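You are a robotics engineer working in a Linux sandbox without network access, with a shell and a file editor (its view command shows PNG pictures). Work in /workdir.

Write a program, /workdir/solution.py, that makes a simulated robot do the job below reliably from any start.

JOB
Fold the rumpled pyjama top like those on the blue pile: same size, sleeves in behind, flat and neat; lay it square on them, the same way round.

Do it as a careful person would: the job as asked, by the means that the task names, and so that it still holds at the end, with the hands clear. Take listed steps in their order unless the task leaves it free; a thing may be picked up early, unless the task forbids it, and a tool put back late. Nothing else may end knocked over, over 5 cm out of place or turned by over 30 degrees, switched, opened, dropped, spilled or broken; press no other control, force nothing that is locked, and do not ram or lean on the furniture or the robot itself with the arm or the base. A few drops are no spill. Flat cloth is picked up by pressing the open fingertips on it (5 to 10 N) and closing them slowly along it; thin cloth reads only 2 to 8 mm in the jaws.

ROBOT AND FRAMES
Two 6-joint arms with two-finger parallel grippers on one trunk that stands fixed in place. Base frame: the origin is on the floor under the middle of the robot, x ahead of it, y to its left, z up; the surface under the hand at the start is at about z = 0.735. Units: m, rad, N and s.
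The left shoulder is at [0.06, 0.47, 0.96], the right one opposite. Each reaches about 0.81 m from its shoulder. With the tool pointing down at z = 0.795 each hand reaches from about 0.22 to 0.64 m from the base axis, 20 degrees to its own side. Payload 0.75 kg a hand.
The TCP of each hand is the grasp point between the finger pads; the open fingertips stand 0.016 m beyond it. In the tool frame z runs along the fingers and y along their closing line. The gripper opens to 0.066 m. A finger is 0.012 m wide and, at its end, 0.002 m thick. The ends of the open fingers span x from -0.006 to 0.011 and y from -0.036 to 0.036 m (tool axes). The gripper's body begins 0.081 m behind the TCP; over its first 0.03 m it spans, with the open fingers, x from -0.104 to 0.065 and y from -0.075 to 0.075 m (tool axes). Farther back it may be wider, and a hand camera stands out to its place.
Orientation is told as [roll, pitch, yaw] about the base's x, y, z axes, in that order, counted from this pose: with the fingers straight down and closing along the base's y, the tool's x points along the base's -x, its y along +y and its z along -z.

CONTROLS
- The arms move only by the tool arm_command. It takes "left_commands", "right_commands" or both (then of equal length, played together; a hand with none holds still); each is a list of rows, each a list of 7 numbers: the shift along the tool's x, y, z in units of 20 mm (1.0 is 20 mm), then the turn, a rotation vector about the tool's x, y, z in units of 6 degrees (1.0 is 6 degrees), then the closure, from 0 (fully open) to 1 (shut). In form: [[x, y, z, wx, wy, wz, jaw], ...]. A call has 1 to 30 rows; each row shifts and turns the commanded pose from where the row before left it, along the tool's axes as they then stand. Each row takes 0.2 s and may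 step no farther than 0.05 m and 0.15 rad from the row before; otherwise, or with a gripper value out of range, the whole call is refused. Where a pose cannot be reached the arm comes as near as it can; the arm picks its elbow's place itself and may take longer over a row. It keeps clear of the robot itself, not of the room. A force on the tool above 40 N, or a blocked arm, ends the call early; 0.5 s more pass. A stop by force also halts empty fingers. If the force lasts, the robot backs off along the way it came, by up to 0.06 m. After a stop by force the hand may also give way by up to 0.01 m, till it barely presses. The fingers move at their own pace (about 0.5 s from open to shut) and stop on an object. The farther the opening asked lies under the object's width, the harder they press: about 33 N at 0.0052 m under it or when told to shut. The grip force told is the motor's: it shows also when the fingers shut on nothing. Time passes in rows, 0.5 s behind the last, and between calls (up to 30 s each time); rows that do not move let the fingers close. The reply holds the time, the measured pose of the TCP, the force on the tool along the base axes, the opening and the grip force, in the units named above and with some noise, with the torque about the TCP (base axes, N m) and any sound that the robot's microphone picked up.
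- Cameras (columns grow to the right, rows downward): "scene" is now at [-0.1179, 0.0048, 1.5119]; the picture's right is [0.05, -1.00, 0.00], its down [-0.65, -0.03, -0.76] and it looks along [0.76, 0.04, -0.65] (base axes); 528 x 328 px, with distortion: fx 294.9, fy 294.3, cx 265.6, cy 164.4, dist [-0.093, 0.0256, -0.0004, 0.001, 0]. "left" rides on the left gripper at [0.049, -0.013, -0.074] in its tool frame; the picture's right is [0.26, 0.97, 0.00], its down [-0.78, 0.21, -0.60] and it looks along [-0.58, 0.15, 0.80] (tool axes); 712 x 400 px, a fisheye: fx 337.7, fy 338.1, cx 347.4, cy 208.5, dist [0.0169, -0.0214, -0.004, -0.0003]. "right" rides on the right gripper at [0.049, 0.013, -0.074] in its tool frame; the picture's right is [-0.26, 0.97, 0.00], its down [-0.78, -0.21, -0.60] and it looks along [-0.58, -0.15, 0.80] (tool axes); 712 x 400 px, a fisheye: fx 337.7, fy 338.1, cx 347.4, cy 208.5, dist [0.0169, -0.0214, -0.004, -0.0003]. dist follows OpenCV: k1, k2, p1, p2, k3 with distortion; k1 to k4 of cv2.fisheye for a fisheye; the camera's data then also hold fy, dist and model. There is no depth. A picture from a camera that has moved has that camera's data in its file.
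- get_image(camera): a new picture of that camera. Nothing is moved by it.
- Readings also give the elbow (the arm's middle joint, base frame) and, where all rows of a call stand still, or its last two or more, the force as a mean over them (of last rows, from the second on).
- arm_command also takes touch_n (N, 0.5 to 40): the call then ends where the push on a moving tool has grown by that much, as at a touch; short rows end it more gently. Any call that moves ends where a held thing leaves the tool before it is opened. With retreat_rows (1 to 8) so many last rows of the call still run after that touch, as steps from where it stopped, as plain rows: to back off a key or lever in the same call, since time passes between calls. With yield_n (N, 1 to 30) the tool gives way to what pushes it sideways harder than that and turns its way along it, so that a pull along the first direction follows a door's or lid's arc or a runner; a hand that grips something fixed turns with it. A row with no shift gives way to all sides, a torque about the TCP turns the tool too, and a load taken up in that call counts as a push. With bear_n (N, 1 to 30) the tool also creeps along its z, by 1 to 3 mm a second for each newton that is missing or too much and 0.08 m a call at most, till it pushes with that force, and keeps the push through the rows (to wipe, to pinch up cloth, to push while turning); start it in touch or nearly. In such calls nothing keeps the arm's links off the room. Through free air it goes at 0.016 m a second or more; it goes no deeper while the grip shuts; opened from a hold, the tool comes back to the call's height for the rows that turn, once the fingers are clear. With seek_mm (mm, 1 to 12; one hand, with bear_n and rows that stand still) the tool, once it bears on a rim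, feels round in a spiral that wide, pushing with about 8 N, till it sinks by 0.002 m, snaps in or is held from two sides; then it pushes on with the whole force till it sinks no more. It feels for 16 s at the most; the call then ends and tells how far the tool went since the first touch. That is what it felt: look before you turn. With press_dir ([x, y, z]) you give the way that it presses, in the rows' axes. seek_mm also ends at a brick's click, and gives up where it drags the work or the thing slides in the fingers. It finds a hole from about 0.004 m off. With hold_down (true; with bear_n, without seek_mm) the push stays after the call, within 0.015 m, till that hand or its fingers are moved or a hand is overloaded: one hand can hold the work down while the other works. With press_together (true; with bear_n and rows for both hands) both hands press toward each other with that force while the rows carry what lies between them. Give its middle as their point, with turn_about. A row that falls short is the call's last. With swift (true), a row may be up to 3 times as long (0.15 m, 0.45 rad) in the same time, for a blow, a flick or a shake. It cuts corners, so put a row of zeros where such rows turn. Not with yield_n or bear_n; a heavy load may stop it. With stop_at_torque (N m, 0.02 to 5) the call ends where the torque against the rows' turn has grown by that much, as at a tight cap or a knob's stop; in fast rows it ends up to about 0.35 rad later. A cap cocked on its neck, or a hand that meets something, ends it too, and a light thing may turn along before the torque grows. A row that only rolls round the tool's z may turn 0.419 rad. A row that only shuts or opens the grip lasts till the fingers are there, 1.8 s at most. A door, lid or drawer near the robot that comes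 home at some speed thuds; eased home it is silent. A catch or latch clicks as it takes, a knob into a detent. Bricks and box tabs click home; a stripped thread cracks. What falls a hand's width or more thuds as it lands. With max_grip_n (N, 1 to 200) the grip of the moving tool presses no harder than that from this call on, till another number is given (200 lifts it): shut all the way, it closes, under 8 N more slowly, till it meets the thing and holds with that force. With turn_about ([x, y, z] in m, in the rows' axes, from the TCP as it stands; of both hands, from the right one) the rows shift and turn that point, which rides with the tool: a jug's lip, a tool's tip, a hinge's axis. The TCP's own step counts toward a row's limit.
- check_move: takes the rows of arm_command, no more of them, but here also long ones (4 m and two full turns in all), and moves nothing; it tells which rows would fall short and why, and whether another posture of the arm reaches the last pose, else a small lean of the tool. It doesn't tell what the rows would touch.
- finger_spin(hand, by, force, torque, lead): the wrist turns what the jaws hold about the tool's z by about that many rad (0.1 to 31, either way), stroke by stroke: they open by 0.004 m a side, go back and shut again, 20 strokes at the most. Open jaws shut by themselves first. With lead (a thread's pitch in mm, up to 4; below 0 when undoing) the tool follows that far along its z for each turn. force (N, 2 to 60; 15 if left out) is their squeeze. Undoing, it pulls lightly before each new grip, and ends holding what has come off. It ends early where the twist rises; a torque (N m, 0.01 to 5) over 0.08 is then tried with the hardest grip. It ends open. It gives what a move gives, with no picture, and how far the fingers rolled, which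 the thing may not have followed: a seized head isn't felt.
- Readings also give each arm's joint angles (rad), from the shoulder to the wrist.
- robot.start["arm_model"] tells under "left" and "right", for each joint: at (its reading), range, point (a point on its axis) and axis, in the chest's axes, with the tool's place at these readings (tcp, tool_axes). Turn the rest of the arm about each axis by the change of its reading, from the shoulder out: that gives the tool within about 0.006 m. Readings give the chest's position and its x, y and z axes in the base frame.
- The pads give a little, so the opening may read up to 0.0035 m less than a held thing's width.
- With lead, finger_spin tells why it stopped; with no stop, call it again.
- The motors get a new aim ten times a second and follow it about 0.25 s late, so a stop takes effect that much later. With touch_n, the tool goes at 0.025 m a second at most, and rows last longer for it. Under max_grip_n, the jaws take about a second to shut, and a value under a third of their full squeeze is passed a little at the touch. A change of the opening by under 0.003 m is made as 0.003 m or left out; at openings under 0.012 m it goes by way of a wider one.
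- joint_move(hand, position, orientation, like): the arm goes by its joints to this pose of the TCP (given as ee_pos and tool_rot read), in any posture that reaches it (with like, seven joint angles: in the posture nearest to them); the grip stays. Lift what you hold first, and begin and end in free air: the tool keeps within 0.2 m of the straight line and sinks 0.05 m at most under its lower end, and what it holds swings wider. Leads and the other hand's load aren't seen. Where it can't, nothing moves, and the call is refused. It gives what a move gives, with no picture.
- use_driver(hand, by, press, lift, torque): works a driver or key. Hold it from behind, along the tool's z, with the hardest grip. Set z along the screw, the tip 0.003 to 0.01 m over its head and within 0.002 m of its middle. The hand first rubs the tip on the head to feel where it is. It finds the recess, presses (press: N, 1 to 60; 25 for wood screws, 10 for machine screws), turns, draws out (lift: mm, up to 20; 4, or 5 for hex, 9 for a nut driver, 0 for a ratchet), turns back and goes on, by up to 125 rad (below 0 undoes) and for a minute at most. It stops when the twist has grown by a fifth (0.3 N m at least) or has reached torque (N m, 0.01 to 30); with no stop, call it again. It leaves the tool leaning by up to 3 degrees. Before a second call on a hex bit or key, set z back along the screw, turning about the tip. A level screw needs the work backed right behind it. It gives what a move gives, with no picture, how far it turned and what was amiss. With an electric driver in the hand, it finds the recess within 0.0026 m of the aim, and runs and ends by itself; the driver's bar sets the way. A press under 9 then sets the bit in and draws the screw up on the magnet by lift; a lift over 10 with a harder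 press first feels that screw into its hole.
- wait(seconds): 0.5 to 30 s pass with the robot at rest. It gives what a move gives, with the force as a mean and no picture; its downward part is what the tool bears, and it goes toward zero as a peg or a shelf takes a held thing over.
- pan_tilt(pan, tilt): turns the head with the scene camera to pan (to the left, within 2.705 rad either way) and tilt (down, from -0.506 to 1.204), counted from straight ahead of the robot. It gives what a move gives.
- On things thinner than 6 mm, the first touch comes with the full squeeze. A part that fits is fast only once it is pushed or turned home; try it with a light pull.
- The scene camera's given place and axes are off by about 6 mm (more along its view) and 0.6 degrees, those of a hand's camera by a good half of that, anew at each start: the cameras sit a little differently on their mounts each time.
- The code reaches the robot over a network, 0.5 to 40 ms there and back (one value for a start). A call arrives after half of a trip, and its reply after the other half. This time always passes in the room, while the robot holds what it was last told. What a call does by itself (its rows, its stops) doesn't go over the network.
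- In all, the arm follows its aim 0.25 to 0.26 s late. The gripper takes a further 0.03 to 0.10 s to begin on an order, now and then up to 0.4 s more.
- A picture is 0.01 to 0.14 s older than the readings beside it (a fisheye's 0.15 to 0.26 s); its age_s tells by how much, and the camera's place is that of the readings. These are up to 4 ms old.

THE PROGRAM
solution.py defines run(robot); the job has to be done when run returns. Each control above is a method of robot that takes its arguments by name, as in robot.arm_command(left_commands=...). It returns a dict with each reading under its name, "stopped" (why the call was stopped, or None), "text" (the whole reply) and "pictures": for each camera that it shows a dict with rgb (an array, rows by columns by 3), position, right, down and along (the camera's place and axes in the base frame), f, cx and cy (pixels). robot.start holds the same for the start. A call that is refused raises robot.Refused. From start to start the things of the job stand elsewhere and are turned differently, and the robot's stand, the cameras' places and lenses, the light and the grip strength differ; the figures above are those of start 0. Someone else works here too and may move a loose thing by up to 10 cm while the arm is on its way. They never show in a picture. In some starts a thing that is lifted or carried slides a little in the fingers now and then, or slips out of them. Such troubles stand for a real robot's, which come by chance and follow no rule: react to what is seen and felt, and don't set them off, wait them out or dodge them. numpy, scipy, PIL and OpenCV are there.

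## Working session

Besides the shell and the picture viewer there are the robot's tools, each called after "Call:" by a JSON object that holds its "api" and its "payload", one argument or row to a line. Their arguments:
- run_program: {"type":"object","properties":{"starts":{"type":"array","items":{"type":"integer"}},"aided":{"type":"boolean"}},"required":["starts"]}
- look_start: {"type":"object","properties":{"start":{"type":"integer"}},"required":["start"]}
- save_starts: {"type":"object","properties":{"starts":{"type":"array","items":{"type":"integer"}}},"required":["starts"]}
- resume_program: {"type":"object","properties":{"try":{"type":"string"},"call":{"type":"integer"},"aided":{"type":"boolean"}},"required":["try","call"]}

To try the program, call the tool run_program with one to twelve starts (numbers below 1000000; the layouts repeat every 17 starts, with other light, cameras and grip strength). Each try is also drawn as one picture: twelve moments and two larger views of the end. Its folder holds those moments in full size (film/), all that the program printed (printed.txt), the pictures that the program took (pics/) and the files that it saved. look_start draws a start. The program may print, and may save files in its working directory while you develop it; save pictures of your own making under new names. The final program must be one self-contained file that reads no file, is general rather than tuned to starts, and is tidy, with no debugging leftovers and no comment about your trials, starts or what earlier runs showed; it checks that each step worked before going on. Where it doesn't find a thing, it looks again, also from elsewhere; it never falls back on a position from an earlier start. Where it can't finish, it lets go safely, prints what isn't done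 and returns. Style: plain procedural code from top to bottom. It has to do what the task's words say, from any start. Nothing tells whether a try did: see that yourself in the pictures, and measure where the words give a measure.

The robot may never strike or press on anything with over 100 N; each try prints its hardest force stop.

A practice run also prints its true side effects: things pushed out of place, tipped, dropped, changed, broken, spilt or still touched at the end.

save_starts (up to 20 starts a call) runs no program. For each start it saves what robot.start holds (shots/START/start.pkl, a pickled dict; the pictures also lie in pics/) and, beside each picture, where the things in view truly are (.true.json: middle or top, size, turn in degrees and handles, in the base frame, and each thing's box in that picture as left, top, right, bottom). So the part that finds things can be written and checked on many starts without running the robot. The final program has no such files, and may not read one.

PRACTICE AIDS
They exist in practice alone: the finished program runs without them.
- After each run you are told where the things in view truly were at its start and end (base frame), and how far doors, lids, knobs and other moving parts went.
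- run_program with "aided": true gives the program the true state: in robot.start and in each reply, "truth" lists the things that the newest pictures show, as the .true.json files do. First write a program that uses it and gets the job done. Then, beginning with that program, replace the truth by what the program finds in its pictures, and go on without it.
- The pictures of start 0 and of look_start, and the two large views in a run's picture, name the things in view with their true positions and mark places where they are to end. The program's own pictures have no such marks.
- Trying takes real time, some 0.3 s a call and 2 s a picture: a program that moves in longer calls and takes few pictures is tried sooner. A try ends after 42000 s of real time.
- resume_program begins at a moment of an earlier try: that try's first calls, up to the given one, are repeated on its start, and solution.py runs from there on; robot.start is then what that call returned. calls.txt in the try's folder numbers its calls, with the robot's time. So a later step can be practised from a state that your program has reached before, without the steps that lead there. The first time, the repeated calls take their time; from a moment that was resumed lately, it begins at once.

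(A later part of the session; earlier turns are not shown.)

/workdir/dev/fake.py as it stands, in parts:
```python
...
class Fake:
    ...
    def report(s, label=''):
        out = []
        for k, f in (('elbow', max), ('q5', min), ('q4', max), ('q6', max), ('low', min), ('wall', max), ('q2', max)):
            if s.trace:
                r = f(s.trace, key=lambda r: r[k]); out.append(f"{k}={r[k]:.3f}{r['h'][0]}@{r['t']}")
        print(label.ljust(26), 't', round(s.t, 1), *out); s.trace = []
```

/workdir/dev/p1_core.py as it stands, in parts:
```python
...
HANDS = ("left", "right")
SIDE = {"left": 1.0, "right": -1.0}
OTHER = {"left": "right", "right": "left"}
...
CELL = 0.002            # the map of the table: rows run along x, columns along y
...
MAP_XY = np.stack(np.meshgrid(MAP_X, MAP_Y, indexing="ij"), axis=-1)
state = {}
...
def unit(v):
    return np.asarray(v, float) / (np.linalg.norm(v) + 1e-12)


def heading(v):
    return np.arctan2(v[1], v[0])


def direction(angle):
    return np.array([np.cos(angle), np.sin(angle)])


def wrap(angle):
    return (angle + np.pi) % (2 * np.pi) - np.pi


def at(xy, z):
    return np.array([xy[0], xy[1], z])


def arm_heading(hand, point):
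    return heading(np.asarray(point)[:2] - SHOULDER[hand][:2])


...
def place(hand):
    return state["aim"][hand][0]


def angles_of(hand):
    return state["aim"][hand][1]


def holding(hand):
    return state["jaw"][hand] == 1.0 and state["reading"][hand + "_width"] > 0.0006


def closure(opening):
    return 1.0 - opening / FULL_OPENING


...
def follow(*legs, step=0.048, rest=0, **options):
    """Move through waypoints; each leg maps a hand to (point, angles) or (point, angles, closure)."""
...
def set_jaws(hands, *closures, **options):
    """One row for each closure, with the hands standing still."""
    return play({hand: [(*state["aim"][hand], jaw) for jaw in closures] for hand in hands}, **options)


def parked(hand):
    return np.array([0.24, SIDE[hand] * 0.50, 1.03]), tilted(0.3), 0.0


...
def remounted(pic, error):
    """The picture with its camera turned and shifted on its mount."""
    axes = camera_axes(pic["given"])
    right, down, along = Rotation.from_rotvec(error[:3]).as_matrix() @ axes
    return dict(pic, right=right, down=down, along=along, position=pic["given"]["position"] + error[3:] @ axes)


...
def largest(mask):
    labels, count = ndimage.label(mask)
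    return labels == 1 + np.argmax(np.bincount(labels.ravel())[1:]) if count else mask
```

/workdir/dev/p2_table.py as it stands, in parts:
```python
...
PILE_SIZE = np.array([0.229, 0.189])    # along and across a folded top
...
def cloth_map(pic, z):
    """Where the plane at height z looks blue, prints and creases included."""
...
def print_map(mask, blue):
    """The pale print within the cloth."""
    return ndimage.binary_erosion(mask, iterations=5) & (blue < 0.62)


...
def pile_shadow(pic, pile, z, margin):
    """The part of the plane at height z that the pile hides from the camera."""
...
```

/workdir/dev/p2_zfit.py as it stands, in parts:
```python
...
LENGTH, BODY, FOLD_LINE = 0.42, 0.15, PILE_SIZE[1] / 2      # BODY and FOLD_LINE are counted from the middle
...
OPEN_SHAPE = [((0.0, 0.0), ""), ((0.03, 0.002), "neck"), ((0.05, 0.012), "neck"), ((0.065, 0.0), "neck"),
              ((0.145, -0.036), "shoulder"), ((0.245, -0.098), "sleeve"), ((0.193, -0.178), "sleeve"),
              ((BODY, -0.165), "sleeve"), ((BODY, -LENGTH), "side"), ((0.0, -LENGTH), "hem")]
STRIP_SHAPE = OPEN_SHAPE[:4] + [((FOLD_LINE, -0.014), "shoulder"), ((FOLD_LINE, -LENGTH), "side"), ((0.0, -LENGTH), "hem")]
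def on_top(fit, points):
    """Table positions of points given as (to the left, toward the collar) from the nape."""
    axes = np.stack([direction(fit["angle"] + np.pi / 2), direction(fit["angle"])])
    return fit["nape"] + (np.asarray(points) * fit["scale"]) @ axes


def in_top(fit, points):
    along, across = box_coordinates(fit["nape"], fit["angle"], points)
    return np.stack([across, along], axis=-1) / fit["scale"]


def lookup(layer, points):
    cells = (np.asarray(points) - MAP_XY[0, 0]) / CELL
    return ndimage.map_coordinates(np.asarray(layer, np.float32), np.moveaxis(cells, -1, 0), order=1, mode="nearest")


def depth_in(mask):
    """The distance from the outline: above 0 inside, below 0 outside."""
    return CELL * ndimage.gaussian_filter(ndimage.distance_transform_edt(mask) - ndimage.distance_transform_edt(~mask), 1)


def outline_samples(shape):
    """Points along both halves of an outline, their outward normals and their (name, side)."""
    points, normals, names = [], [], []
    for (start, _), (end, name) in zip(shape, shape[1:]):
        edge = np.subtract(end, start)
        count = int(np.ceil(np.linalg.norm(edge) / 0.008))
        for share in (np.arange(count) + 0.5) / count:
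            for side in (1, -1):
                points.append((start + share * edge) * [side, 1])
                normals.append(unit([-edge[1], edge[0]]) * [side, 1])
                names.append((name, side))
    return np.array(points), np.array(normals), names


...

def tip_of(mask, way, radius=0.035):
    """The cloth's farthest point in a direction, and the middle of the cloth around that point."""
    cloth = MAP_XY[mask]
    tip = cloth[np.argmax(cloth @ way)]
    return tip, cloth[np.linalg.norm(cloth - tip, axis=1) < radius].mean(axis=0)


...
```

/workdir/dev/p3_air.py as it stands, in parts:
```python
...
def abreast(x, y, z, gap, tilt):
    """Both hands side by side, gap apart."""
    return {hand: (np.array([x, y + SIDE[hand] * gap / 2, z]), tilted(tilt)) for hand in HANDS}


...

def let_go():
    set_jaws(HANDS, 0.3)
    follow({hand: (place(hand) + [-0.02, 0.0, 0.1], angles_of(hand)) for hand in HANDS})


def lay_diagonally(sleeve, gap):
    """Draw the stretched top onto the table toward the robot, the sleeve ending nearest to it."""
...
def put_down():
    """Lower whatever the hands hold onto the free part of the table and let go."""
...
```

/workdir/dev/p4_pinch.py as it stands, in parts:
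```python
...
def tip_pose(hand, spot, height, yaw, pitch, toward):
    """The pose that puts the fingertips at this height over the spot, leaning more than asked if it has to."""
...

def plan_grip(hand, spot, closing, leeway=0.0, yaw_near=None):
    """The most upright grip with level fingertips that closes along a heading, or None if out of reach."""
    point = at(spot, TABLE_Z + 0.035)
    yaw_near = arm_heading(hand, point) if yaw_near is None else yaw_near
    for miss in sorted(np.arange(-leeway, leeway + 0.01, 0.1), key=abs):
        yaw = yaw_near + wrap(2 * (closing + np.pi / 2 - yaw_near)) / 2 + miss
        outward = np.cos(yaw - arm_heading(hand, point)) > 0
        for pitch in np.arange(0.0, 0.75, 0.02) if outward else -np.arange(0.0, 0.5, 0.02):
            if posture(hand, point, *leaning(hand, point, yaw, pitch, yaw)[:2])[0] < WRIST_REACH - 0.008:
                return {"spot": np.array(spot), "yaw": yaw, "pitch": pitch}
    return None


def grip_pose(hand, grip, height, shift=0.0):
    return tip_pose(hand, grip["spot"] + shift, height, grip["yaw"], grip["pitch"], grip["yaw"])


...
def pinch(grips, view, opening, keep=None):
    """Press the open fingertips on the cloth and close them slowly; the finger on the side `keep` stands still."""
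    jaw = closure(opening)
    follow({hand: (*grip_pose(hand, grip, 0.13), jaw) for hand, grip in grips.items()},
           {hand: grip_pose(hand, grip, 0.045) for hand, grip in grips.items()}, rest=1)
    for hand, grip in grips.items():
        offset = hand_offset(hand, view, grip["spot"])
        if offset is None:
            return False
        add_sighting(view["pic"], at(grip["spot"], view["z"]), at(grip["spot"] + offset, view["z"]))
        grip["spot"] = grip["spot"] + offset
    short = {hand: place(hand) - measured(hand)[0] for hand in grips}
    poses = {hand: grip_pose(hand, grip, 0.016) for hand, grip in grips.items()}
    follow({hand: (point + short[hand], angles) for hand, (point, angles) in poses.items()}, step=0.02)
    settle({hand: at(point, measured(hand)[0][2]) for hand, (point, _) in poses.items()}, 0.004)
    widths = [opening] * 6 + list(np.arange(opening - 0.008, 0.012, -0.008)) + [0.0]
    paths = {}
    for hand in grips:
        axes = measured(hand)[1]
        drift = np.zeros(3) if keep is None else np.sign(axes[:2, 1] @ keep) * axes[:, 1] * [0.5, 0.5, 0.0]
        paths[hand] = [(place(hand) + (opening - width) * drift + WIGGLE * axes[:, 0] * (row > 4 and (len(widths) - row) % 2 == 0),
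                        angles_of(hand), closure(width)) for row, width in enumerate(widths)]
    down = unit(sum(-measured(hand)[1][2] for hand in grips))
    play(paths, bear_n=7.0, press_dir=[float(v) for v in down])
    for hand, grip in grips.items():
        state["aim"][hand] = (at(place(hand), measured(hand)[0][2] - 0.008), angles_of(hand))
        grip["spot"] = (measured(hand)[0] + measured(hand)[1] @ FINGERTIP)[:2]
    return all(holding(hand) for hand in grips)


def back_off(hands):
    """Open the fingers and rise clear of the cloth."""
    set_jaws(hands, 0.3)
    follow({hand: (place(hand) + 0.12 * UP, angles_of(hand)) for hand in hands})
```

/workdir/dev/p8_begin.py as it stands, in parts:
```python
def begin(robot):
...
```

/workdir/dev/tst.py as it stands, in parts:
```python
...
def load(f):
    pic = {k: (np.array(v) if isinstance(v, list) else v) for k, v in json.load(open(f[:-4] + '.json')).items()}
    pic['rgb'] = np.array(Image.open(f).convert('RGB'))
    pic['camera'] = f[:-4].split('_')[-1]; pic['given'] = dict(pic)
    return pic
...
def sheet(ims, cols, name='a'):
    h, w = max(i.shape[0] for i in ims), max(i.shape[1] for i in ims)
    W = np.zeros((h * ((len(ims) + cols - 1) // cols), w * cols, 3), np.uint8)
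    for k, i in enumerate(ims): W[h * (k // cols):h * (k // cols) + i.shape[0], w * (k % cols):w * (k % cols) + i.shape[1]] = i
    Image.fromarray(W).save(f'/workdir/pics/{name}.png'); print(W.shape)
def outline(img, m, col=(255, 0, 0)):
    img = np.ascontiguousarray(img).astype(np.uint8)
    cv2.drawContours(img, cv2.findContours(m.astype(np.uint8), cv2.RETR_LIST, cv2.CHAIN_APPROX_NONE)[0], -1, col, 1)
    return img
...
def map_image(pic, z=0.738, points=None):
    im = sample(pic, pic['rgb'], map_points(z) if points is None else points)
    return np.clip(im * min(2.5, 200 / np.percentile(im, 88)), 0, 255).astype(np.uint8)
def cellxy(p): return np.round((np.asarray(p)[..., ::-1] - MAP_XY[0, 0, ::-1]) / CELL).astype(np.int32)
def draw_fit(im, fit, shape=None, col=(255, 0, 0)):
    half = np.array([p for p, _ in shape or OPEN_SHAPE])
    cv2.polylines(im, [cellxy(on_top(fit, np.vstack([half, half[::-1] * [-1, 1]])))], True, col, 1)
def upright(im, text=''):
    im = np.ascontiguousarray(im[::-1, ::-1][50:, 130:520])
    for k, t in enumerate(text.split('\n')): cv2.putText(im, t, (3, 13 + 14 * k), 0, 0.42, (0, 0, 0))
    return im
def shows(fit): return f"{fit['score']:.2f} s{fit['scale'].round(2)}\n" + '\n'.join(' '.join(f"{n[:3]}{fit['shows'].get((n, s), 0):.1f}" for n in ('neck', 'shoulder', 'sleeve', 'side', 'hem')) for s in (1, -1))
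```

```bash
cd /workdir/dev; python3 - <<'E'
import json,glob,numpy as np
np.set_printoptions(precision=2,suppress=True)
for s in range(7,17):
    T=[]
    for f in glob.glob(f'/workdir/shots/{s}/pics/*.true.json'): T+=json.load(open(f))['things']
    P=[t for t in T if t['name'].startswith('folded')]
    if not P: print(s,'none',set(t['name'] for t in T)); continue
    p=max(P,key=lambda t:t['centre'][2]); c=np.array(p['centre'][:2]); a=np.radians(p['yaw']+90)
    u=np.array([np.cos(a),np.sin(a)]); v=np.array([-u[1],u[0]])
    cs={k:c+i*.1145*u+j*.0945*v for k,(i,j) in dict(nr=(-1,-1),fr=(1,-1),nl=(-1,1),fl=(1,1)).items()}
    R=np.array([.06,-.47]); L=np.array([.06,.47])
    print(s,len(P),c,round(np.degrees(a)),'R nr %.2f fr %.2f'%(np.linalg.norm(cs['nr']-R),np.linalg.norm(cs['fr']-R)),'L fl %.2f nl %.2f'%(np.linalg.norm(cs['fl']-L),np.linalg.norm(cs['nl']-L)),'ymax %.2f'%max(q[1] for q in cs.values()),'xmin %.2f'%min(q[0] for q in cs.values()))
E
cat ../runs/014_start10/printed.txt; python3 - <<'E'
import pickle
st=pickle.load(open('/workdir/shots/0/start.pkl','rb'))
print(st['arm_model']['left'])
E
```

```text
7 none {'pink soap', 'rumpled pyjama top', 'slatted drainer'}
8 6 [0.46 0.41] 0 R nr 0.83 fr 0.93 L fl 0.51 nl 0.28 ymax 0.50 xmin 0.34
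9 6 [0.52 0.43] -13 R nr 0.90 fr 0.95 L fl 0.59 nl 0.37 ymax 0.55 xmin 0.38
10 6 [0.48 0.34] 31 R nr 0.77 fr 0.97 L fl 0.47 nl 0.29 ymax 0.48 xmin 0.33
11 6 [0.46 0.34] -6 R nr 0.77 fr 0.86 L fl 0.53 nl 0.30 ymax 0.44 xmin 0.34
12 6 [0.49 0.31] -26 R nr 0.80 fr 0.81 L fl 0.59 nl 0.37 ymax 0.45 xmin 0.34
13 6 [0.58 0.31] 32 R nr 0.80 fr 1.01 L fl 0.57 nl 0.40 ymax 0.45 xmin 0.44
14 6 [0.56 0.4 ] 7 R nr 0.86 fr 1.01 L fl 0.61 nl 0.38 ymax 0.50 xmin 0.44
15 6 [0.58 0.29] -19 R nr 0.80 fr 0.87 L fl 0.67 nl 0.44 ymax 0.42 xmin 0.44
16 6 [0.54 0.36] -14 R nr 0.84 fr 0.91 L fl 0.61 nl 0.39 ymax 0.48 xmin 0.40
{'at': [0.89047, 0.21398, 0.0, 1.29381, 0.00035, 1.64864, 0.8882], 'range': [[-3.05433, 3.05433], [-1.81514, 1.22173], [0.0, 0.0], [0.03491, 3.10669], [-3.05433, 3.05433], [-1.8326, 2.19911], [-3.05433, 3.05433]], 'point': [[0.06, 0.47, -0.0481], [0.06, 0.47, 0.0], [0.06, 0.47, 0.0], [0.1367, 0.3752, 0.2805], [0.2623, 0.2201, 0.2931], [0.3251, 0.1425, 0.2994], [0.324, 0.1437, 0.1946]], 'axis': [[0.0, 0.0, -1.0], [0.7773, 0.6291, 0.0], [0.0, 0.0, 0.0], [0.7773, 0.6291, 0.0], [-0.6279, 0.7758, -0.0629], [0.7773, 0.6291, -0.0003], [0.0096, -0.0114, 0.9999]], 'slides': [False, False, False, False, False, False, False], 'tcp': [0.3232, 0.1448, 0.0996], 'tool_axes': [[-1.0, 0.0013, 0.0088], [0.0014, 0.9999, 0.0114], [-0.0088, 0.0114, -0.9999]]}
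```

```bash
cd /workdir/dev; mkdir -p old/v2; cp p*.py x4.py old/v2/
python3 - <<'E'
import re
s=open('p2_zfit.py').read()
a=s.index('def outline_samples'); b=s.index('def tip_of')
new='''def half_shape(side, folded):
    return STRIP_SHAPE if side in folded else OPEN_SHAPE


def outline_samples(folded):
    """Points along the outline of a top with these sides folded in, their outward normals and their (name, side)."""
    points, normals, names = [], [], []
    for side in (1, -1):
        shape = half_shape(side, folded)
        for (start, _), (end, name) in zip(shape, shape[1:]):
            edge = np.subtract(end, start)
            count = int(np.ceil(np.linalg.norm(edge) / 0.008))
            for share in (np.arange(count) + 0.5) / count:
                points.append((start + share * edge) * [side, 1])
                normals.append(unit([-edge[1], edge[0]]) * [side, 1])
                names.append((name, side))
    return np.array(points), np.array(normals), names


def rough_fits(mask, folded, angles):
    """The best place of the shape for each angle, as (score, angle, nape)."""
    polygon = [(side * a, b + 0.2) for side in (1, -1) for (a, b), _ in half_shape(side, folded)[::side]]
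    image, step = mask[::2, ::2].astype(np.float32), 2 * CELL
    for angle in angles:
        corners = on_top({"nape": 0.0, "angle": angle, "scale": 1.0}, polygon) / step + 75
        inside = cv2.fillPoly(np.zeros((151, 151), np.uint8), [np.round(corners[:, ::-1]).astype(np.int32)], 1)
        depth = ndimage.distance_transform_edt(inside) - ndimage.distance_transform_edt(1 - inside)
        kernel = np.clip(depth / 2, -1, 1) * np.clip(2 - np.abs(depth) / 3, 0, 1) + 0.3 * inside
        score = cv2.filter2D(image, -1, kernel.astype(np.float32), borderType=cv2.BORDER_CONSTANT)
        row, column = np.unravel_index(score.argmax(), score.shape)
        yield score.max(), angle, MAP_XY[2 * row, 2 * column] + 0.2 * direction(angle)


def fit_top(mask, folded=(), near_angle=None):
    """Where the top lies, and for each (name, side) how much of that stretch of its outline shows."""
    angles = np.radians(np.arange(0, 360, 5)) if near_angle is None else near_angle + np.radians(np.arange(-30, 31, 5))
    depth = depth_in(mask)
    points, normals, names = outline_samples(folded)

    def as_fit(values):
        return {"nape": values[:2], "angle": values[2], "scale": 1 + [0.02, 0.06] * np.tanh(values[3:])}

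    def showing(values, tolerance):
        inner, rim, outer = (lookup(depth, on_top(as_fit(values), points + way * normals)) for way in (-0.008, 0, 0.008))
        return (np.abs(rim) < tolerance) & (inner - outer > 0.009)

    fits = []
    for _, angle, nape in sorted(rough_fits(mask, folded, angles), key=lambda fit: -fit[0])[:6]:
        values = np.array([*nape, angle, 0.0, 0.0])
        for tolerance in (0.02, 0.012, 0.008):
            rim = points[showing(values, tolerance)]
            values = optimize.least_squares(
                lambda v: np.hstack([lookup(depth, on_top(as_fit(v), rim)) / 0.004, 2 * v[3:]]),
                values, loss="soft_l1", x_scale=[0.01, 0.01, 0.05, 1, 1], max_nfev=15).x
        shown = showing(values, 0.013)
        parts = {part: np.mean([seen for seen, name in zip(shown, names) if name == part]) for part in set(names)}
        fits.append(dict(as_fit(values), score=showing(values, 0.008).mean(), shows=parts))
    return max(fits, key=lambda fit: fit["score"])


def edge_at(mask, fit, side, along):
    """How far from the middle line the cloth ends on one side, at this place along the top."""
    cloth = in_top(fit, MAP_XY[mask])
    return np.median([np.max(side * cloth[np.abs(cloth[:, 1] - along - way) < 0.003, 0], initial=0.0)
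                      for way in np.linspace(-0.012, 0.012, 5)])


'''
s=s[:a]+new+s[b:]
s=s.replace('''np.asarray(layer, np.float32), np.moveaxis''','''np.asarray(layer, float), np.moveaxis''')
open('p2_zfit.py','w').write(s)
s=open('tst.py').read()
s=s.replace('''def draw_fit(im, fit, shape=None, col=(255, 0, 0)):
    half = np.array([p for p, _ in shape or OPEN_SHAPE])
    cv2.polylines(im, [cellxy(on_top(fit, np.vstack([half, half[::-1] * [-1, 1]])))], True, col, 1)''','''def draw_fit(im, fit, folded=(), col=(255, 0, 0)):
    cv2.polylines(im, [cellxy(on_top(fit, [(s * a, b) for s in (1, -1) for (a, b), _ in half_shape(s, folded)[::s]]))], True, col, 1)''')
s+='''
def view_of(run, name, z=0.738):
    state.update(pickle.load(open(run + '/state.pkl', 'rb')))
    pic = remounted(load(f'{run}/pics/{name}.png'), state['mount'])
    mask, blue = cloth_map(pic, z); hidden = pile_shadow(pic, state['pile'], z, 0.012)
    mask = largest(ndimage.binary_opening(mask & ~hidden, np.ones((3, 3))))
    return dict(pic=pic, mask=mask, print=print_map(mask, blue), hidden=hidden, z=z)
'''
open('tst.py','w').write(s)
E
cat > /tmp/t1.py <<'E'
exec(open('/workdir/dev/tst.py').read())
import time
ims=[]
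for st,names in ((10,['040','056','071','088']),(5,None),(7,None)):
    run=f'/workdir/runs/014_start{st}'
    if names is None:
        L=open(run+'/log.txt').read().split('\n'); names=[]; last=None
        for l in L:
            m=re.search(r"pic \['(\d+)_scene",l)
            if m: last=m.group(1)
            if ' fit ' in l[:18]: names.append(last)
    for n in names[:4]:
        v=view_of(run,n+'_scene'); t=time.time()
        fits=[(fit_top(v['mask'],f),f) for f in ((),(1,),(-1,),(1,-1))]
        fit,f=max(fits,key=lambda x:x[0]['score'])
        im=outline(map_image(v['pic']),v['mask'],(255,255,0)); draw_fit(im,fit,f)
        ims.append(upright(im,f'{st} {n} {f} '+shows(fit))); print(st,n,[round(x[0]['score'],2) for x in fits],round(time.time()-t,1))
sheet(ims,4)
E
python3 /tmp/t1.py
```

```text
10 040 [np.float64(0.55), np.float64(0.32), np.float64(0.49), np.float64(0.37)] 1.6
10 056 [np.float64(0.58), np.float64(0.46), np.float64(0.67), np.float64(0.53)] 1.6
10 071 [np.float64(0.51), np.float64(0.48), np.float64(0.76), np.float64(0.62)] 1.7
10 088 [np.float64(0.32), np.float64(0.52), np.float64(0.56), np.float64(0.74)] 1.6
5 041 [np.float64(0.56), np.float64(0.33), np.float64(0.55), np.float64(0.34)] 1.6
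5 057 [np.float64(0.54), np.float64(0.46), np.float64(0.7), np.float64(0.47)] 1.6
5 072 [np.float64(0.48), np.float64(0.47), np.float64(0.74), np.float64(0.58)] 1.5
5 089 [np.float64(0.35), np.float64(0.48), np.float64(0.54), np.float64(0.63)] 1.6
7 040 [np.float64(0.6), np.float64(0.36), np.float64(0.56), np.float64(0.33)] 1.6
7 057 [np.float64(0.43), np.float64(0.52), np.float64(0.69), np.float64(0.49)] 1.6
(990, 1560, 3)
```

View /workdir/pics/a.png

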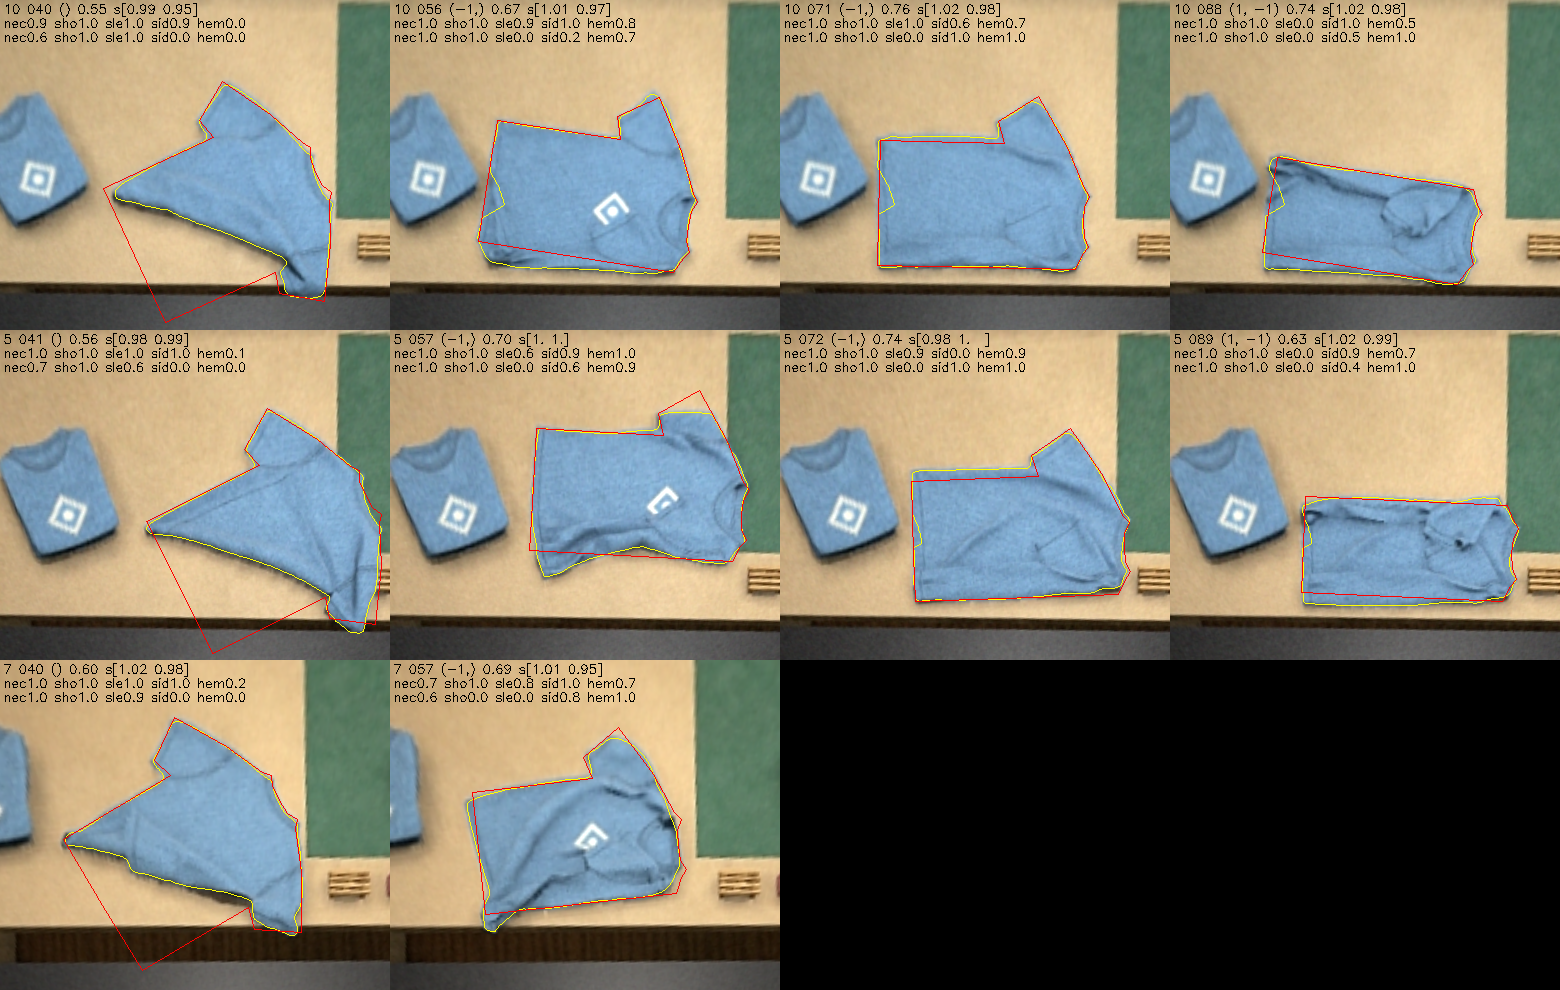

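```bash
cd /workdir/dev; cat > p5_fold.py <<'E'


# ---------------------------------------------------------------- folding

HALF_FOLD = 0.012 - PILE_SIZE[0]        # counted from the nape toward the collar
HEM_INSET, SHOULDER_INSET = 0.018, 0.042
EDGE_OPENING, EDGE_INSET = 0.036, 0.025


def hands_for(collar_spot, hem_spot):
    """The hand for the collar's end and the hand for the hem's end."""
    return HANDS if collar_spot[1] > hem_spot[1] else HANDS[::-1]


def line_grips(fit, shoulder, hem, hem_closing=None):
    """Grips at both ends of a fold line, and the hand at the hem."""
    across = fit["angle"] + np.pi / 2
    collar_hand, hem_hand = hands_for(shoulder, hem)
    return {collar_hand: plan_grip(collar_hand, shoulder, across, 1.5),
            hem_hand: plan_grip(hem_hand, hem, across if hem_closing is None else hem_closing, 1.5)}, hem_hand


def fold_line_grips(view, fit, side):
    shoulder = on_top(fit, (side * FOLD_LINE, -SHOULDER_INSET))
    if fit["shows"]["hem", side] > 0.6:
        across = min(edge_at(view["mask"], fit, side, 0.03 - LENGTH), BODY + 0.005) - BODY + FOLD_LINE
        return line_grips(fit, shoulder, on_top(fit, (side * across, HEM_INSET - LENGTH)))
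    corner = on_top(fit, (side * BODY, -LENGTH))
    tip, inner = tip_of(view["mask"] & (np.linalg.norm(MAP_XY - corner, axis=-1) < 0.09), unit(corner - fit["nape"]), 0.05)
    return line_grips(fit, shoulder, tip + 0.032 * unit(inner - tip), heading(inner - tip))


def crosswise_hold(grips, hem_hand):
    """A function for the poses that stretch a pinched line across the free part of the table."""
    gap = np.linalg.norm(grips["left"]["spot"] - grips["right"]["spot"]) + 0.016
    right, left = state["lane"]
    hem_y = min(left - 0.028, 0.21) if hem_hand == "left" else np.clip(left - gap - 0.075, right + 0.02, -0.21)
    ys = {hem_hand: hem_y, OTHER[hem_hand]: hem_y - SIDE[hem_hand] * gap}
    course = heading(grips["left"]["spot"] - grips["right"]["spot"]) - np.pi / 2
    yaws = {hand: np.pi / 2 * np.sign(np.sin(grip["yaw"] - course)) for hand, grip in grips.items()}

    def hold(way, height, pitch):
        return {hand: tip_pose(hand, (state["edge"] + way, ys[hand]), height, yaws[hand], pitch, 0.0) for hand in HANDS}
    return hold


def turn_over(view, fit, side):
    """Lift the top by one fold line and draw it onto the table: it lies turned over, with that side folded onto it."""
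    grips, hem_hand = fold_line_grips(view, fit, side)
    if None in grips.values():
        return False
    if not pinch(grips, view, 0.05):
        back_off(HANDS)
        return True
    hold = crosswise_hold(grips, hem_hand)
    follow({hand: grip_pose(hand, grip, 0.1) for hand, grip in grips.items()}, hold(0.27, 0.46, 0.9), rest=2)
    if not all(holding(hand) for hand in HANDS):
        put_down()
        return True
    note_view()
    follow(hold(0.425, 0.37, 1.1), hold(0.085, 0.05, 0.45), hold(0.045, 0.018, 0.35))
    let_go()
    return True


def tuck_far_side(view, fit, side):
    """Lift the top by its far fold line, let it fall open over the table's edge and lay it back onto that side."""
    grips, hem_hand = fold_line_grips(view, fit, side)
    if None in grips.values():
        return False
    if not pinch(grips, view, 0.05):
        back_off(HANDS)
        return True
    hold = crosswise_hold(grips, hem_hand)
    follow({hand: grip_pose(hand, grip, 0.08, [-0.03, 0.0]) for hand, grip in grips.items()},
           hold(0.03, 0.28, 0.2), hold(-0.035, 0.29, 0.0), rest=2)
    note_view()
    follow(hold(-0.01, 0.2, 0.0), hold(0.06, 0.12, 0.0), hold(0.15, 0.06, -0.15), hold(0.235, 0.02, -0.3), step=0.04)
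    note_view(HANDS)
    let_go(0.02)
    return True


def tuck_near_side(view, fit, side):
    """Raise the near fold line till that side hangs free, and bring it down again onto it."""
    ends = [on_top(fit, (side * (2 * FOLD_LINE - edge_at(view["mask"], fit, -side, along)), inset))
            for along, inset in ((-0.06, -SHOULDER_INSET), (0.04 - LENGTH, HEM_INSET - LENGTH))]
    grips, _ = line_grips(fit, *ends)
    if None in grips.values():
        return False
    if not pinch(grips, view, 0.05):
        back_off(HANDS)
        return True
    inward = -side * direction(fit["angle"] + np.pi / 2)
    apart = 0.008 * unit(grips["left"]["spot"] - grips["right"]["spot"])

    def hold(way, height, pitch):
        return {hand: tip_pose(hand, grip["spot"] + way * inward + SIDE[hand] * apart, height, grip["yaw"], pitch, heading(inward))
                for hand, grip in grips.items()}
    follow(hold(0.03, 0.08, 0.0), hold(0.09, 0.145, 0.0), hold(0.15, 0.165, 0.0), step=0.04, rest=1)
    note_view()
    follow(hold(0.11, 0.11, 0.1), hold(0.06, 0.055, 0.2), hold(0.0, 0.02, 0.3), step=0.03)
    note_view(HANDS)
    let_go()
    return True


def fold_in_half(view, fit):
    """Lift the strip by both edges at half its length, turn its front the pile's way and draw it onto the table."""
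    across = fit["angle"] + np.pi / 2
    fold = (HALF_FOLD * 1.0) / fit["scale"][1]
    grips = {}
    for hand in HANDS:
        spot = on_top(fit, (SIDE[hand] * (edge_at(view["mask"], fit, SIDE[hand], fold) - EDGE_INSET + EDGE_OPENING / 2), fold))
        grips[hand] = plan_grip(hand, spot, across, 0.8, least_pitch=0.35)
    if None in grips.values():
        return False
    if not pinch(grips, view, EDGE_OPENING, {hand: -SIDE[hand] * direction(across) for hand in HANDS}):
        back_off(HANDS)
        return True
    start = (grips["left"]["spot"] + grips["right"]["spot"]) / 2
    gap = np.linalg.norm(grips["left"]["spot"] - grips["right"]["spot"]) + 0.025
    first = wrap(fit["angle"])
    yaws = {hand: grip["yaw"] + wrap(2 * (first - grip["yaw"])) / 2 - first for hand, grip in grips.items()}

    def hold(middle, course, height, pitch):
        spots = {hand: middle + SIDE[hand] * gap / 2 * direction(course + np.pi / 2) for hand in HANDS}
        return {hand: tip_pose(hand, spot, height, course + yaws[hand], pitch, arm_heading(hand, spot)) for hand, spot in spots.items()}
    along = direction(first)
    follow(hold(start + 0.02 * along, first, 0.07, 0.55), hold(start + 0.05 * along, first, 0.17, 0.7), step=0.04)
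    note_view()
    follow(hold(start + 0.06 * along, first, 0.27, 0.8), step=0.04)
    note_view()
    course = state["pile"]["angle"]
    ahead = direction(course)
    end = np.array([state["edge"] + 0.17, state["lane"][1] - 0.16]) - PILE_SIZE[0] / 2 * ahead
    follow(hold(end + 0.15 * ahead, (first + course) / 2, 0.28, 0.8), hold(end + 0.26 * ahead, course, 0.26, 0.8), rest=2)
    note_view()
    follow(hold(end + 0.24 * ahead, course, 0.2, 0.8), hold(end + 0.05 * ahead, course, 0.05, 0.7), hold(end, course, 0.025, 0.7), step=0.035)
    note_view(HANDS)
    set_jaws(HANDS, closure(0.02))
    aside = {hand: SIDE[hand] * direction(course + np.pi / 2) for hand in HANDS}
    follow({hand: (place(hand) + at(0.04 * aside[hand], 0.015), angles_of(hand)) for hand in HANDS},
           {hand: (place(hand) + at(0.05 * aside[hand], 0.12), angles_of(hand)) for hand in HANDS}, step=0.03)
    return True
E
python3 - <<'E'
s=open('/workdir/dev/p4_pinch.py').read()
s=s.replace('def plan_grip(hand, spot, closing, leeway=0.0, yaw_near=None):','def plan_grip(hand, spot, closing, leeway=0.0, yaw_near=None, least_pitch=0.0):')
s=s.replace('np.arange(0.0, 0.75, 0.02) if outward','np.arange(least_pitch, 0.75, 0.02) if outward')
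s=s.replace('np.sign(axes[:2, 1] @ keep)','np.sign(axes[:2, 1] @ keep[hand])')
s=s.replace('''< 0.5)
    seen =''','''< 0.5)
    usable &= points[..., 0] > state["edge"] + 0.01
    seen =''')
open('/workdir/dev/p4_pinch.py','w').write(s)
s=open('/workdir/dev/p3_air.py').read()
s=s.replace('''def let_go():
    set_jaws(HANDS, 0.3)
    follow({hand: (place(hand) + [-0.02, 0.0, 0.1], angles_of(hand)) for hand in HANDS})''','''def let_go(ahead=-0.02):
    set_jaws(HANDS, 0.3)
    follow({hand: (place(hand) + [ahead, 0.0, 0.1], angles_of(hand)) for hand in HANDS})''')
open('/workdir/dev/p3_air.py','w').write(s)
E
cat > sim1.py <<'E'
exec(open('/workdir/dev/tst.py').read()); exec(open('/workdir/dev/fake.py').read())
def note_view(*a): pass
def hand_offset(*a): return np.zeros(2)
def add_sighting(*a): pass
def poly(fit, folded):
    im = np.zeros(MAP_XY.shape[:2], np.uint8)
    cv2.fillPoly(im, [cellxy(on_top(fit, [(s * a, b) for s in (1, -1) for (a, b), _ in half_shape(s, folded)[::s]]))], 1); return im > 0
def mk(nape, angle, hem=1, folded=()):
    fit = dict(nape=np.array(nape), angle=np.radians(angle), scale=np.ones(2), shows={('hem', 1): hem, ('hem', -1): hem})
    return dict(mask=poly(fit, folded), pic=None, z=0.738), fit
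def park(): follow({h: parked(h) for h in HANDS})
_pg = plan_grip
def plan_grip(*a, **k):
    g = _pg(*a, **k)
    if VERB: print('   grip', a[0], a[1], None if g is None else (round(np.degrees(g['yaw'])), round(g['pitch'], 2)), 'closing', round(np.degrees(a[2])))
    return g
VERB = len(sys.argv) > 1
CASES = ((0.25, (-0.28, 0.14), (0.475, 0.272, 23)), (0.25, (-0.28, 0.3), (0.451, 0.435, -30)), (0.25, (-0.28, 0.2), (0.478, 0.344, 31)), (0.25, (-0.28, 0.17), (0.583, 0.31, 32)), (0.30, (-0.23, 0.27), (0.46, 0.38, -14)))
for edge, lane, pile in CASES:
  for sl in ('right', 'left'):
    R = Fake(); begin(R); state.update(edge=edge, lane=lane, pile=dict(centre=np.array(pile[:2]), angle=np.radians(pile[2])))
    print('==', edge, lane, sl); s = SIDE[sl]
    follow(abreast(0.5, -0.04, 1.22, 0.51, 1.2)); R.trace = []
    lay_diagonally(sl, 0.51); ends = {h: place(h)[:2] + [0.02, 0] for h in HANDS}; park(); R.trace = []
    ang = s * (51 + 20); side = -int(s)
    view, fit = mk((0, 0), ang, 0); fit['nape'] = ends[OTHER[sl]] - on_top(fit, (side * 0.15, -0.42)); view, fit = mk(fit['nape'], ang, 0)
    turn_over(view, fit, side); y = place(sl)[1] + s * 0.042; park(); R.trace = []
    view, fit = mk((edge + 0.035 + 0.095, y), s * 90, folded=(-side,))
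    r = tuck_far_side(view, fit, side); park(); R.report(f'far {r}')
    view, fit = mk((edge + 0.235 - 0.095, y), s * 90, folded=(side,))
    r = tuck_near_side(view, fit, -side); park(); R.report(f'near {r}')
    view, fit = mk((edge + 0.235 - 0.095, y), s * 90, folded=(1, -1))
    r = fold_in_half(view, fit); park(); R.report(f'half {r}')
E
python3 sim1.py v
```

```text
== 0.25 (-0.28, 0.14) right
   grip right [ 0.471 -0.26 ] (109, np.float64(0.0)) closing 19
   grip left [0.386 0.087] (-26, np.float64(0.0)) closing -116
   grip right [ 0.475 -0.259] (90, np.float64(0.0)) closing 0
   grip left [0.475 0.101] (-90, np.float64(0.0)) closing 0
far True                   t 50.9 elbow=0.505r@40.0 q5=0.882r@37.3 q4=0.180l@40.0 q6=1.209r@42.9 low=0.099r@42.9 wall=0.588l@47.6 q2=2.201r@47.6
   grip right [ 0.295 -0.259] (90, np.float64(0.0)) closing 0
   grip left [0.295 0.101] (-90, np.float64(0.0)) closing 0
near True                  t 68.3 elbow=0.544l@64.8 q5=0.360r@60.7 q4=0.687r@60.7 q6=1.086r@58.6 low=0.099l@60.7 wall=0.588l@64.8 q2=2.201r@64.8
   grip left [ 0.477 -0.084] (-79, np.float64(0.71)) closing 0
   grip right [ 0.303 -0.084] (90, np.float64(0.35)) closing 0
half True                  t 93.7 elbow=0.551l@87.8 q5=0.261l@82.7 q4=0.657l@73.5 q6=2.856r@78.6 low=0.048l@73.5 wall=0.588l@87.8 q2=2.217l@87.8
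== 0.25 (-0.28, 0.14) left
   grip left [0.471 0.075] (-109, np.float64(0.0)) closing 161
   grip right [ 0.386 -0.271] (26, np.float64(0.0)) closing 116
   grip left [0.475 0.111] (-90, np.float64(0.0)) closing 180
   grip right [ 0.475 -0.249] (90, np.float64(0.0)) closing 180
far True                   t 49.9 elbow=0.502r@39.0 q5=0.893r@36.3 q4=0.180l@39.0 q6=1.203r@41.9 low=0.099r@41.9 wall=0.588l@46.6 q2=2.201r@46.6
   grip left [0.295 0.111] (-90, np.float64(0.0)) closing 180
   grip right [ 0.295 -0.249] (90, np.float64(0.0)) closing 180
near True                  t 67.1 elbow=0.544l@63.6 q5=0.377r@59.5 q4=0.668r@59.5 q6=1.066r@57.4 low=0.099r@59.5 wall=0.588l@63.6 q2=2.201r@63.6
   grip left [ 0.303 -0.064] (-90, np.float64(0.35)) closing 180
   grip right [ 0.477 -0.064] (90, np.float64(0.35)) closing 180
half True                  t 90.5 elbow=0.552l@85.6 q5=0.260l@80.5 q4=0.372r@72.3 q6=2.081l@77.4 low=0.082l@80.5 wall=0.588l@85.6 q2=2.219l@85.6
== 0.25 (-0.28, 0.3) right
   grip right [ 0.471 -0.145] (109, np.float64(0.0)) closing 19
   grip left [0.386 0.201] (-26, np.float64(0.0)) closing -116
   grip right [ 0.475 -0.161] (90, np.float64(0.0)) closing 0
   grip left [0.475 0.199] (-90, np.float64(0.0)) closing 0
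far True                   t 49.5 elbow=0.493r@31.1 q5=0.963l@35.9 q4=0.175r@38.6 q6=1.116l@41.5 low=0.099l@41.5 wall=0.588l@46.2 q2=2.201r@46.2
   grip right [ 0.295 -0.161] (90, np.float64(0.0)) closing 0
   grip left [0.295 0.199] (-90, np.float64(0.0)) closing 0
near True                  t 66.5 elbow=0.542r@63.2 q5=0.465l@59.1 q4=0.580l@59.1 q6=0.972l@57.0 low=0.099l@59.1 wall=0.588l@63.2 q2=2.201r@63.2
   grip left [0.477 0.014] (-90, np.float64(0.35)) closing 0
   grip right [0.303 0.014] (90, np.float64(0.35)) closing 0
half True                  t 89.3 elbow=0.561r@84.6 q5=0.257r@79.5 q4=0.322l@71.5 q6=1.809r@76.6 low=0.057r@79.5 wall=0.588l@84.6 q2=2.231r@84.6
== 0.25 (-0.28, 0.3) left
   grip left [0.471 0.145] (-109, np.float64(0.0)) closing 161
   grip right [ 0.386 -0.201] (26, np.float64(0.0)) closing 116
   grip left [0.475 0.161] (-90, np.float64(0.0)) closing 180
   grip right [ 0.475 -0.199] (90, np.float64(0.0)) closing 180
far True                   t 49.7 elbow=0.493l@31.3 q5=0.963r@36.1 q4=0.175l@38.8 q6=1.116r@41.7 low=0.099l@41.7 wall=0.588l@46.4 q2=2.201l@46.4
   grip left [0.295 0.161] (-90, np.float64(0.0)) closing 180
   grip right [ 0.295 -0.199] (90, np.float64(0.0)) closing 180
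near True                  t 66.7 elbow=0.542l@63.4 q5=0.465r@59.3 q4=0.580r@59.3 q6=0.972r@57.2 low=0.099l@59.3 wall=0.588l@63.4 q2=2.201l@63.4
   grip left [ 0.303 -0.014] (-90, np.float64(0.35)) closing 180
   grip right [ 0.477 -0.014] (90, np.float64(0.35)) closing 180
half True                  t 92.3 elbow=0.560r@86.2 q5=0.256r@81.1 q4=0.322r@71.7 q6=3.102l@76.8 low=0.051r@81.1 wall=0.588l@86.2 q2=2.229r@86.2
== 0.25 (-0.28, 0.2) right
   grip right [ 0.471 -0.2  ] (109, np.float64(0.0)) closing 19
   grip left [0.386 0.147] (-26, np.float64(0.0)) closing -116
   grip right [ 0.475 -0.199] (90, np.float64(0.0)) closing 0
   grip left [0.475 0.161] (-90, np.float64(0.0)) closing 0
far True                   t 49.9 elbow=0.493l@31.5 q5=0.963r@36.3 q4=0.174l@39.0 q6=1.105r@41.9 low=0.099l@41.9 wall=0.588l@46.6 q2=2.201r@46.6
   grip right [ 0.295 -0.199] (90, np.float64(0.0)) closing 0
   grip left [0.295 0.161] (-90, np.float64(0.0)) closing 0
near True                  t 66.9 elbow=0.542l@63.6 q5=0.465r@59.5 q4=0.580r@59.5 q6=0.972r@57.4 low=0.099l@59.5 wall=0.588l@63.6 q2=2.201r@63.6
   grip left [ 0.477 -0.024] (-90, np.float64(0.49)) closing 0
   grip right [ 0.303 -0.024] (90, np.float64(0.35)) closing 0
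half True                  t 92.9 elbow=0.551l@86.8 q5=0.261r@81.7 q4=0.467l@72.1 q6=2.908r@77.2 low=0.063r@81.7 wall=0.588l@86.8 q2=2.218l@86.8
== 0.25 (-0.28, 0.2) left
   grip left [0.471 0.095] (-109, np.float64(0.0)) closing 161
   grip right [ 0.386 -0.251] (26, np.float64(0.0)) closing 116
   grip left [0.475 0.122] (-90, np.float64(0.0)) closing 180
   grip right [ 0.475 -0.237] (90, np.float64(0.0)) closing 180
far True                   t 49.7 elbow=0.497r@38.8 q5=0.908r@36.1 q4=0.179l@38.8 q6=1.187r@41.7 low=0.099r@41.7 wall=0.588l@46.4 q2=2.201l@46.4
   grip left [0.295 0.123] (-90, np.float64(0.0)) closing 180
   grip right [ 0.295 -0.237] (90, np.float64(0.0)) closing 180
near True                  t 66.9 elbow=0.544l@63.4 q5=0.398r@59.3 q4=0.645r@59.3 q6=1.043r@57.2 low=0.099r@59.3 wall=0.588l@63.4 q2=2.201l@63.4
   grip left [ 0.303 -0.052] (-90, np.float64(0.35)) closing 180
   grip right [ 0.477 -0.052] (90, np.float64(0.35)) closing 180
half True                  t 89.9 elbow=0.552l@85.2 q5=0.262r@80.1 q4=0.360r@72.1 q6=2.028l@77.2 low=0.084r@80.1 wall=0.588l@85.2 q2=2.219l@85.2
== 0.25 (-0.28, 0.17) right
   grip right [ 0.471 -0.23 ] (109, np.float64(0.0)) closing 19
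   grip left [0.386 0.115] (-26, np.float64(0.0)) closing -116
   grip right [ 0.475 -0.228] (90, np.float64(0.0)) closing 0
   grip left [0.475 0.132] (-90, np.float64(0.0)) closing 0
far True                   t 50.1 elbow=0.495l@31.7 q5=0.922r@36.5 q4=0.178l@39.2 q6=1.157r@42.1 low=0.099r@42.1 wall=0.588l@46.8 q2=2.201r@46.8
   grip right [ 0.295 -0.228] (90, np.float64(0.0)) closing 0
   grip left [0.295 0.132] (-90, np.float64(0.0)) closing 0
near True                  t 67.1 elbow=0.543l@63.8 q5=0.415r@59.7 q4=0.627r@59.7 q6=1.024r@57.6 low=0.099l@59.7 wall=0.588l@63.8 q2=2.201r@63.8
   grip left [ 0.477 -0.053] (-90, np.float64(0.65)) closing 0
   grip right [ 0.303 -0.053] (90, np.float64(0.35)) closing 0
half True                  t 93.1 elbow=0.553l@87.0 q5=0.261l@81.9 q4=0.685l@72.3 q6=2.953r@77.4 low=0.055l@72.3 wall=0.588l@87.0 q2=2.220l@87.0
== 0.25 (-0.28, 0.17) left
   grip left [0.471 0.08 ] (-109, np.float64(0.0)) closing 161
   grip right [ 0.386 -0.267] (26, np.float64(0.0)) closing 116
   grip left [0.475 0.111] (-90, np.float64(0.0)) closing 180
   grip right [ 0.475 -0.249] (90, np.float64(0.0)) closing 180
far True                   t 49.9 elbow=0.502r@39.0 q5=0.894r@36.3 q4=0.180l@39.0 q6=1.203r@41.9 low=0.099r@41.9 wall=0.588l@46.6 q2=2.201r@46.6
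   grip left [0.295 0.111] (-90, np.float64(0.0)) closing 180
   grip right [ 0.295 -0.249] (90, np.float64(0.0)) closing 180
near True                  t 67.1 elbow=0.544l@63.6 q5=0.378r@59.5 q4=0.666r@59.5 q6=1.065r@57.4 low=0.099l@59.5 wall=0.588l@63.6 q2=2.201r@63.6
   grip left [ 0.303 -0.064] (-90, np.float64(0.35)) closing 180
   grip right [ 0.477 -0.064] (90, np.float64(0.35)) closing 180
half True                  t 90.1 elbow=0.555l@85.4 q5=0.261l@83.7 q4=0.371r@72.3 q6=1.964l@77.4 low=0.083l@80.3 wall=0.588l@85.4 q2=2.222l@85.4
== 0.3 (-0.23, 0.27) right
   grip right [ 0.521 -0.135] (109, np.float64(0.0)) closing 19
   grip left [0.436 0.211] (-26, np.float64(0.0)) closing -116
   grip right [ 0.524 -0.161] (90, np.float64(0.0)) closing 0
   grip left [0.525 0.199] (-90, np.float64(0.0)) closing 0
far True                   t 49.5 elbow=0.489r@31.1 q5=1.037l@41.5 q4=0.162r@38.6 q6=1.127l@41.5 low=0.104l@41.5 wall=0.588l@46.2 q2=2.201r@46.2
   grip right [ 0.345 -0.161] (90, np.float64(0.0)) closing 0
   grip left [0.345 0.199] (-90, np.float64(0.0)) closing 0
near True                  t 66.5 elbow=0.527r@63.2 q5=0.477l@59.1 q4=0.510l@59.1 q6=1.028l@57.0 low=0.099l@59.1 wall=0.588l@63.2 q2=2.201l@63.2
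   grip left [0.527 0.014] (-90, np.float64(0.61)) closing 0
   grip right [0.353 0.014] (90, np.float64(0.35)) closing 0
half True                  t 90.1 elbow=0.541r@85.0 q5=0.258r@83.3 q4=0.663l@71.5 q6=2.178r@76.8 low=0.056r@79.9 wall=0.588l@85.0 q2=2.208r@85.0
== 0.3 (-0.23, 0.27) left
   grip left [0.521 0.155] (-109, np.float64(0.0)) closing 161
   grip right [ 0.436 -0.191] (26, np.float64(0.0)) closing 116
   grip left [0.524 0.161] (-90, np.float64(0.0)) closing 180
   grip right [ 0.525 -0.199] (90, np.float64(0.0)) closing 180
far True                   t 49.7 elbow=0.489l@31.3 q5=1.037r@41.7 q4=0.162l@38.8 q6=1.127r@41.7 low=0.104r@41.7 wall=0.588l@46.4 q2=2.201l@46.4
   grip left [0.345 0.161] (-90, np.float64(0.0)) closing 180
   grip right [ 0.345 -0.199] (90, np.float64(0.0)) closing 180
near True                  t 66.7 elbow=0.527l@63.4 q5=0.477r@59.3 q4=0.510r@59.3 q6=1.028r@57.2 low=0.099l@59.3 wall=0.588l@63.4 q2=2.201l@63.4
   grip left [ 0.353 -0.014] (-90, np.float64(0.35)) closing 180
   grip right [ 0.527 -0.014] (90, np.float64(0.61)) closing 180
half True                  t 91.9 elbow=0.540r@86.2 q5=0.257r@84.5 q4=0.663r@71.7 q6=2.880l@77.0 low=0.059r@71.7 wall=0.588l@86.2 q2=2.207r@86.2
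```

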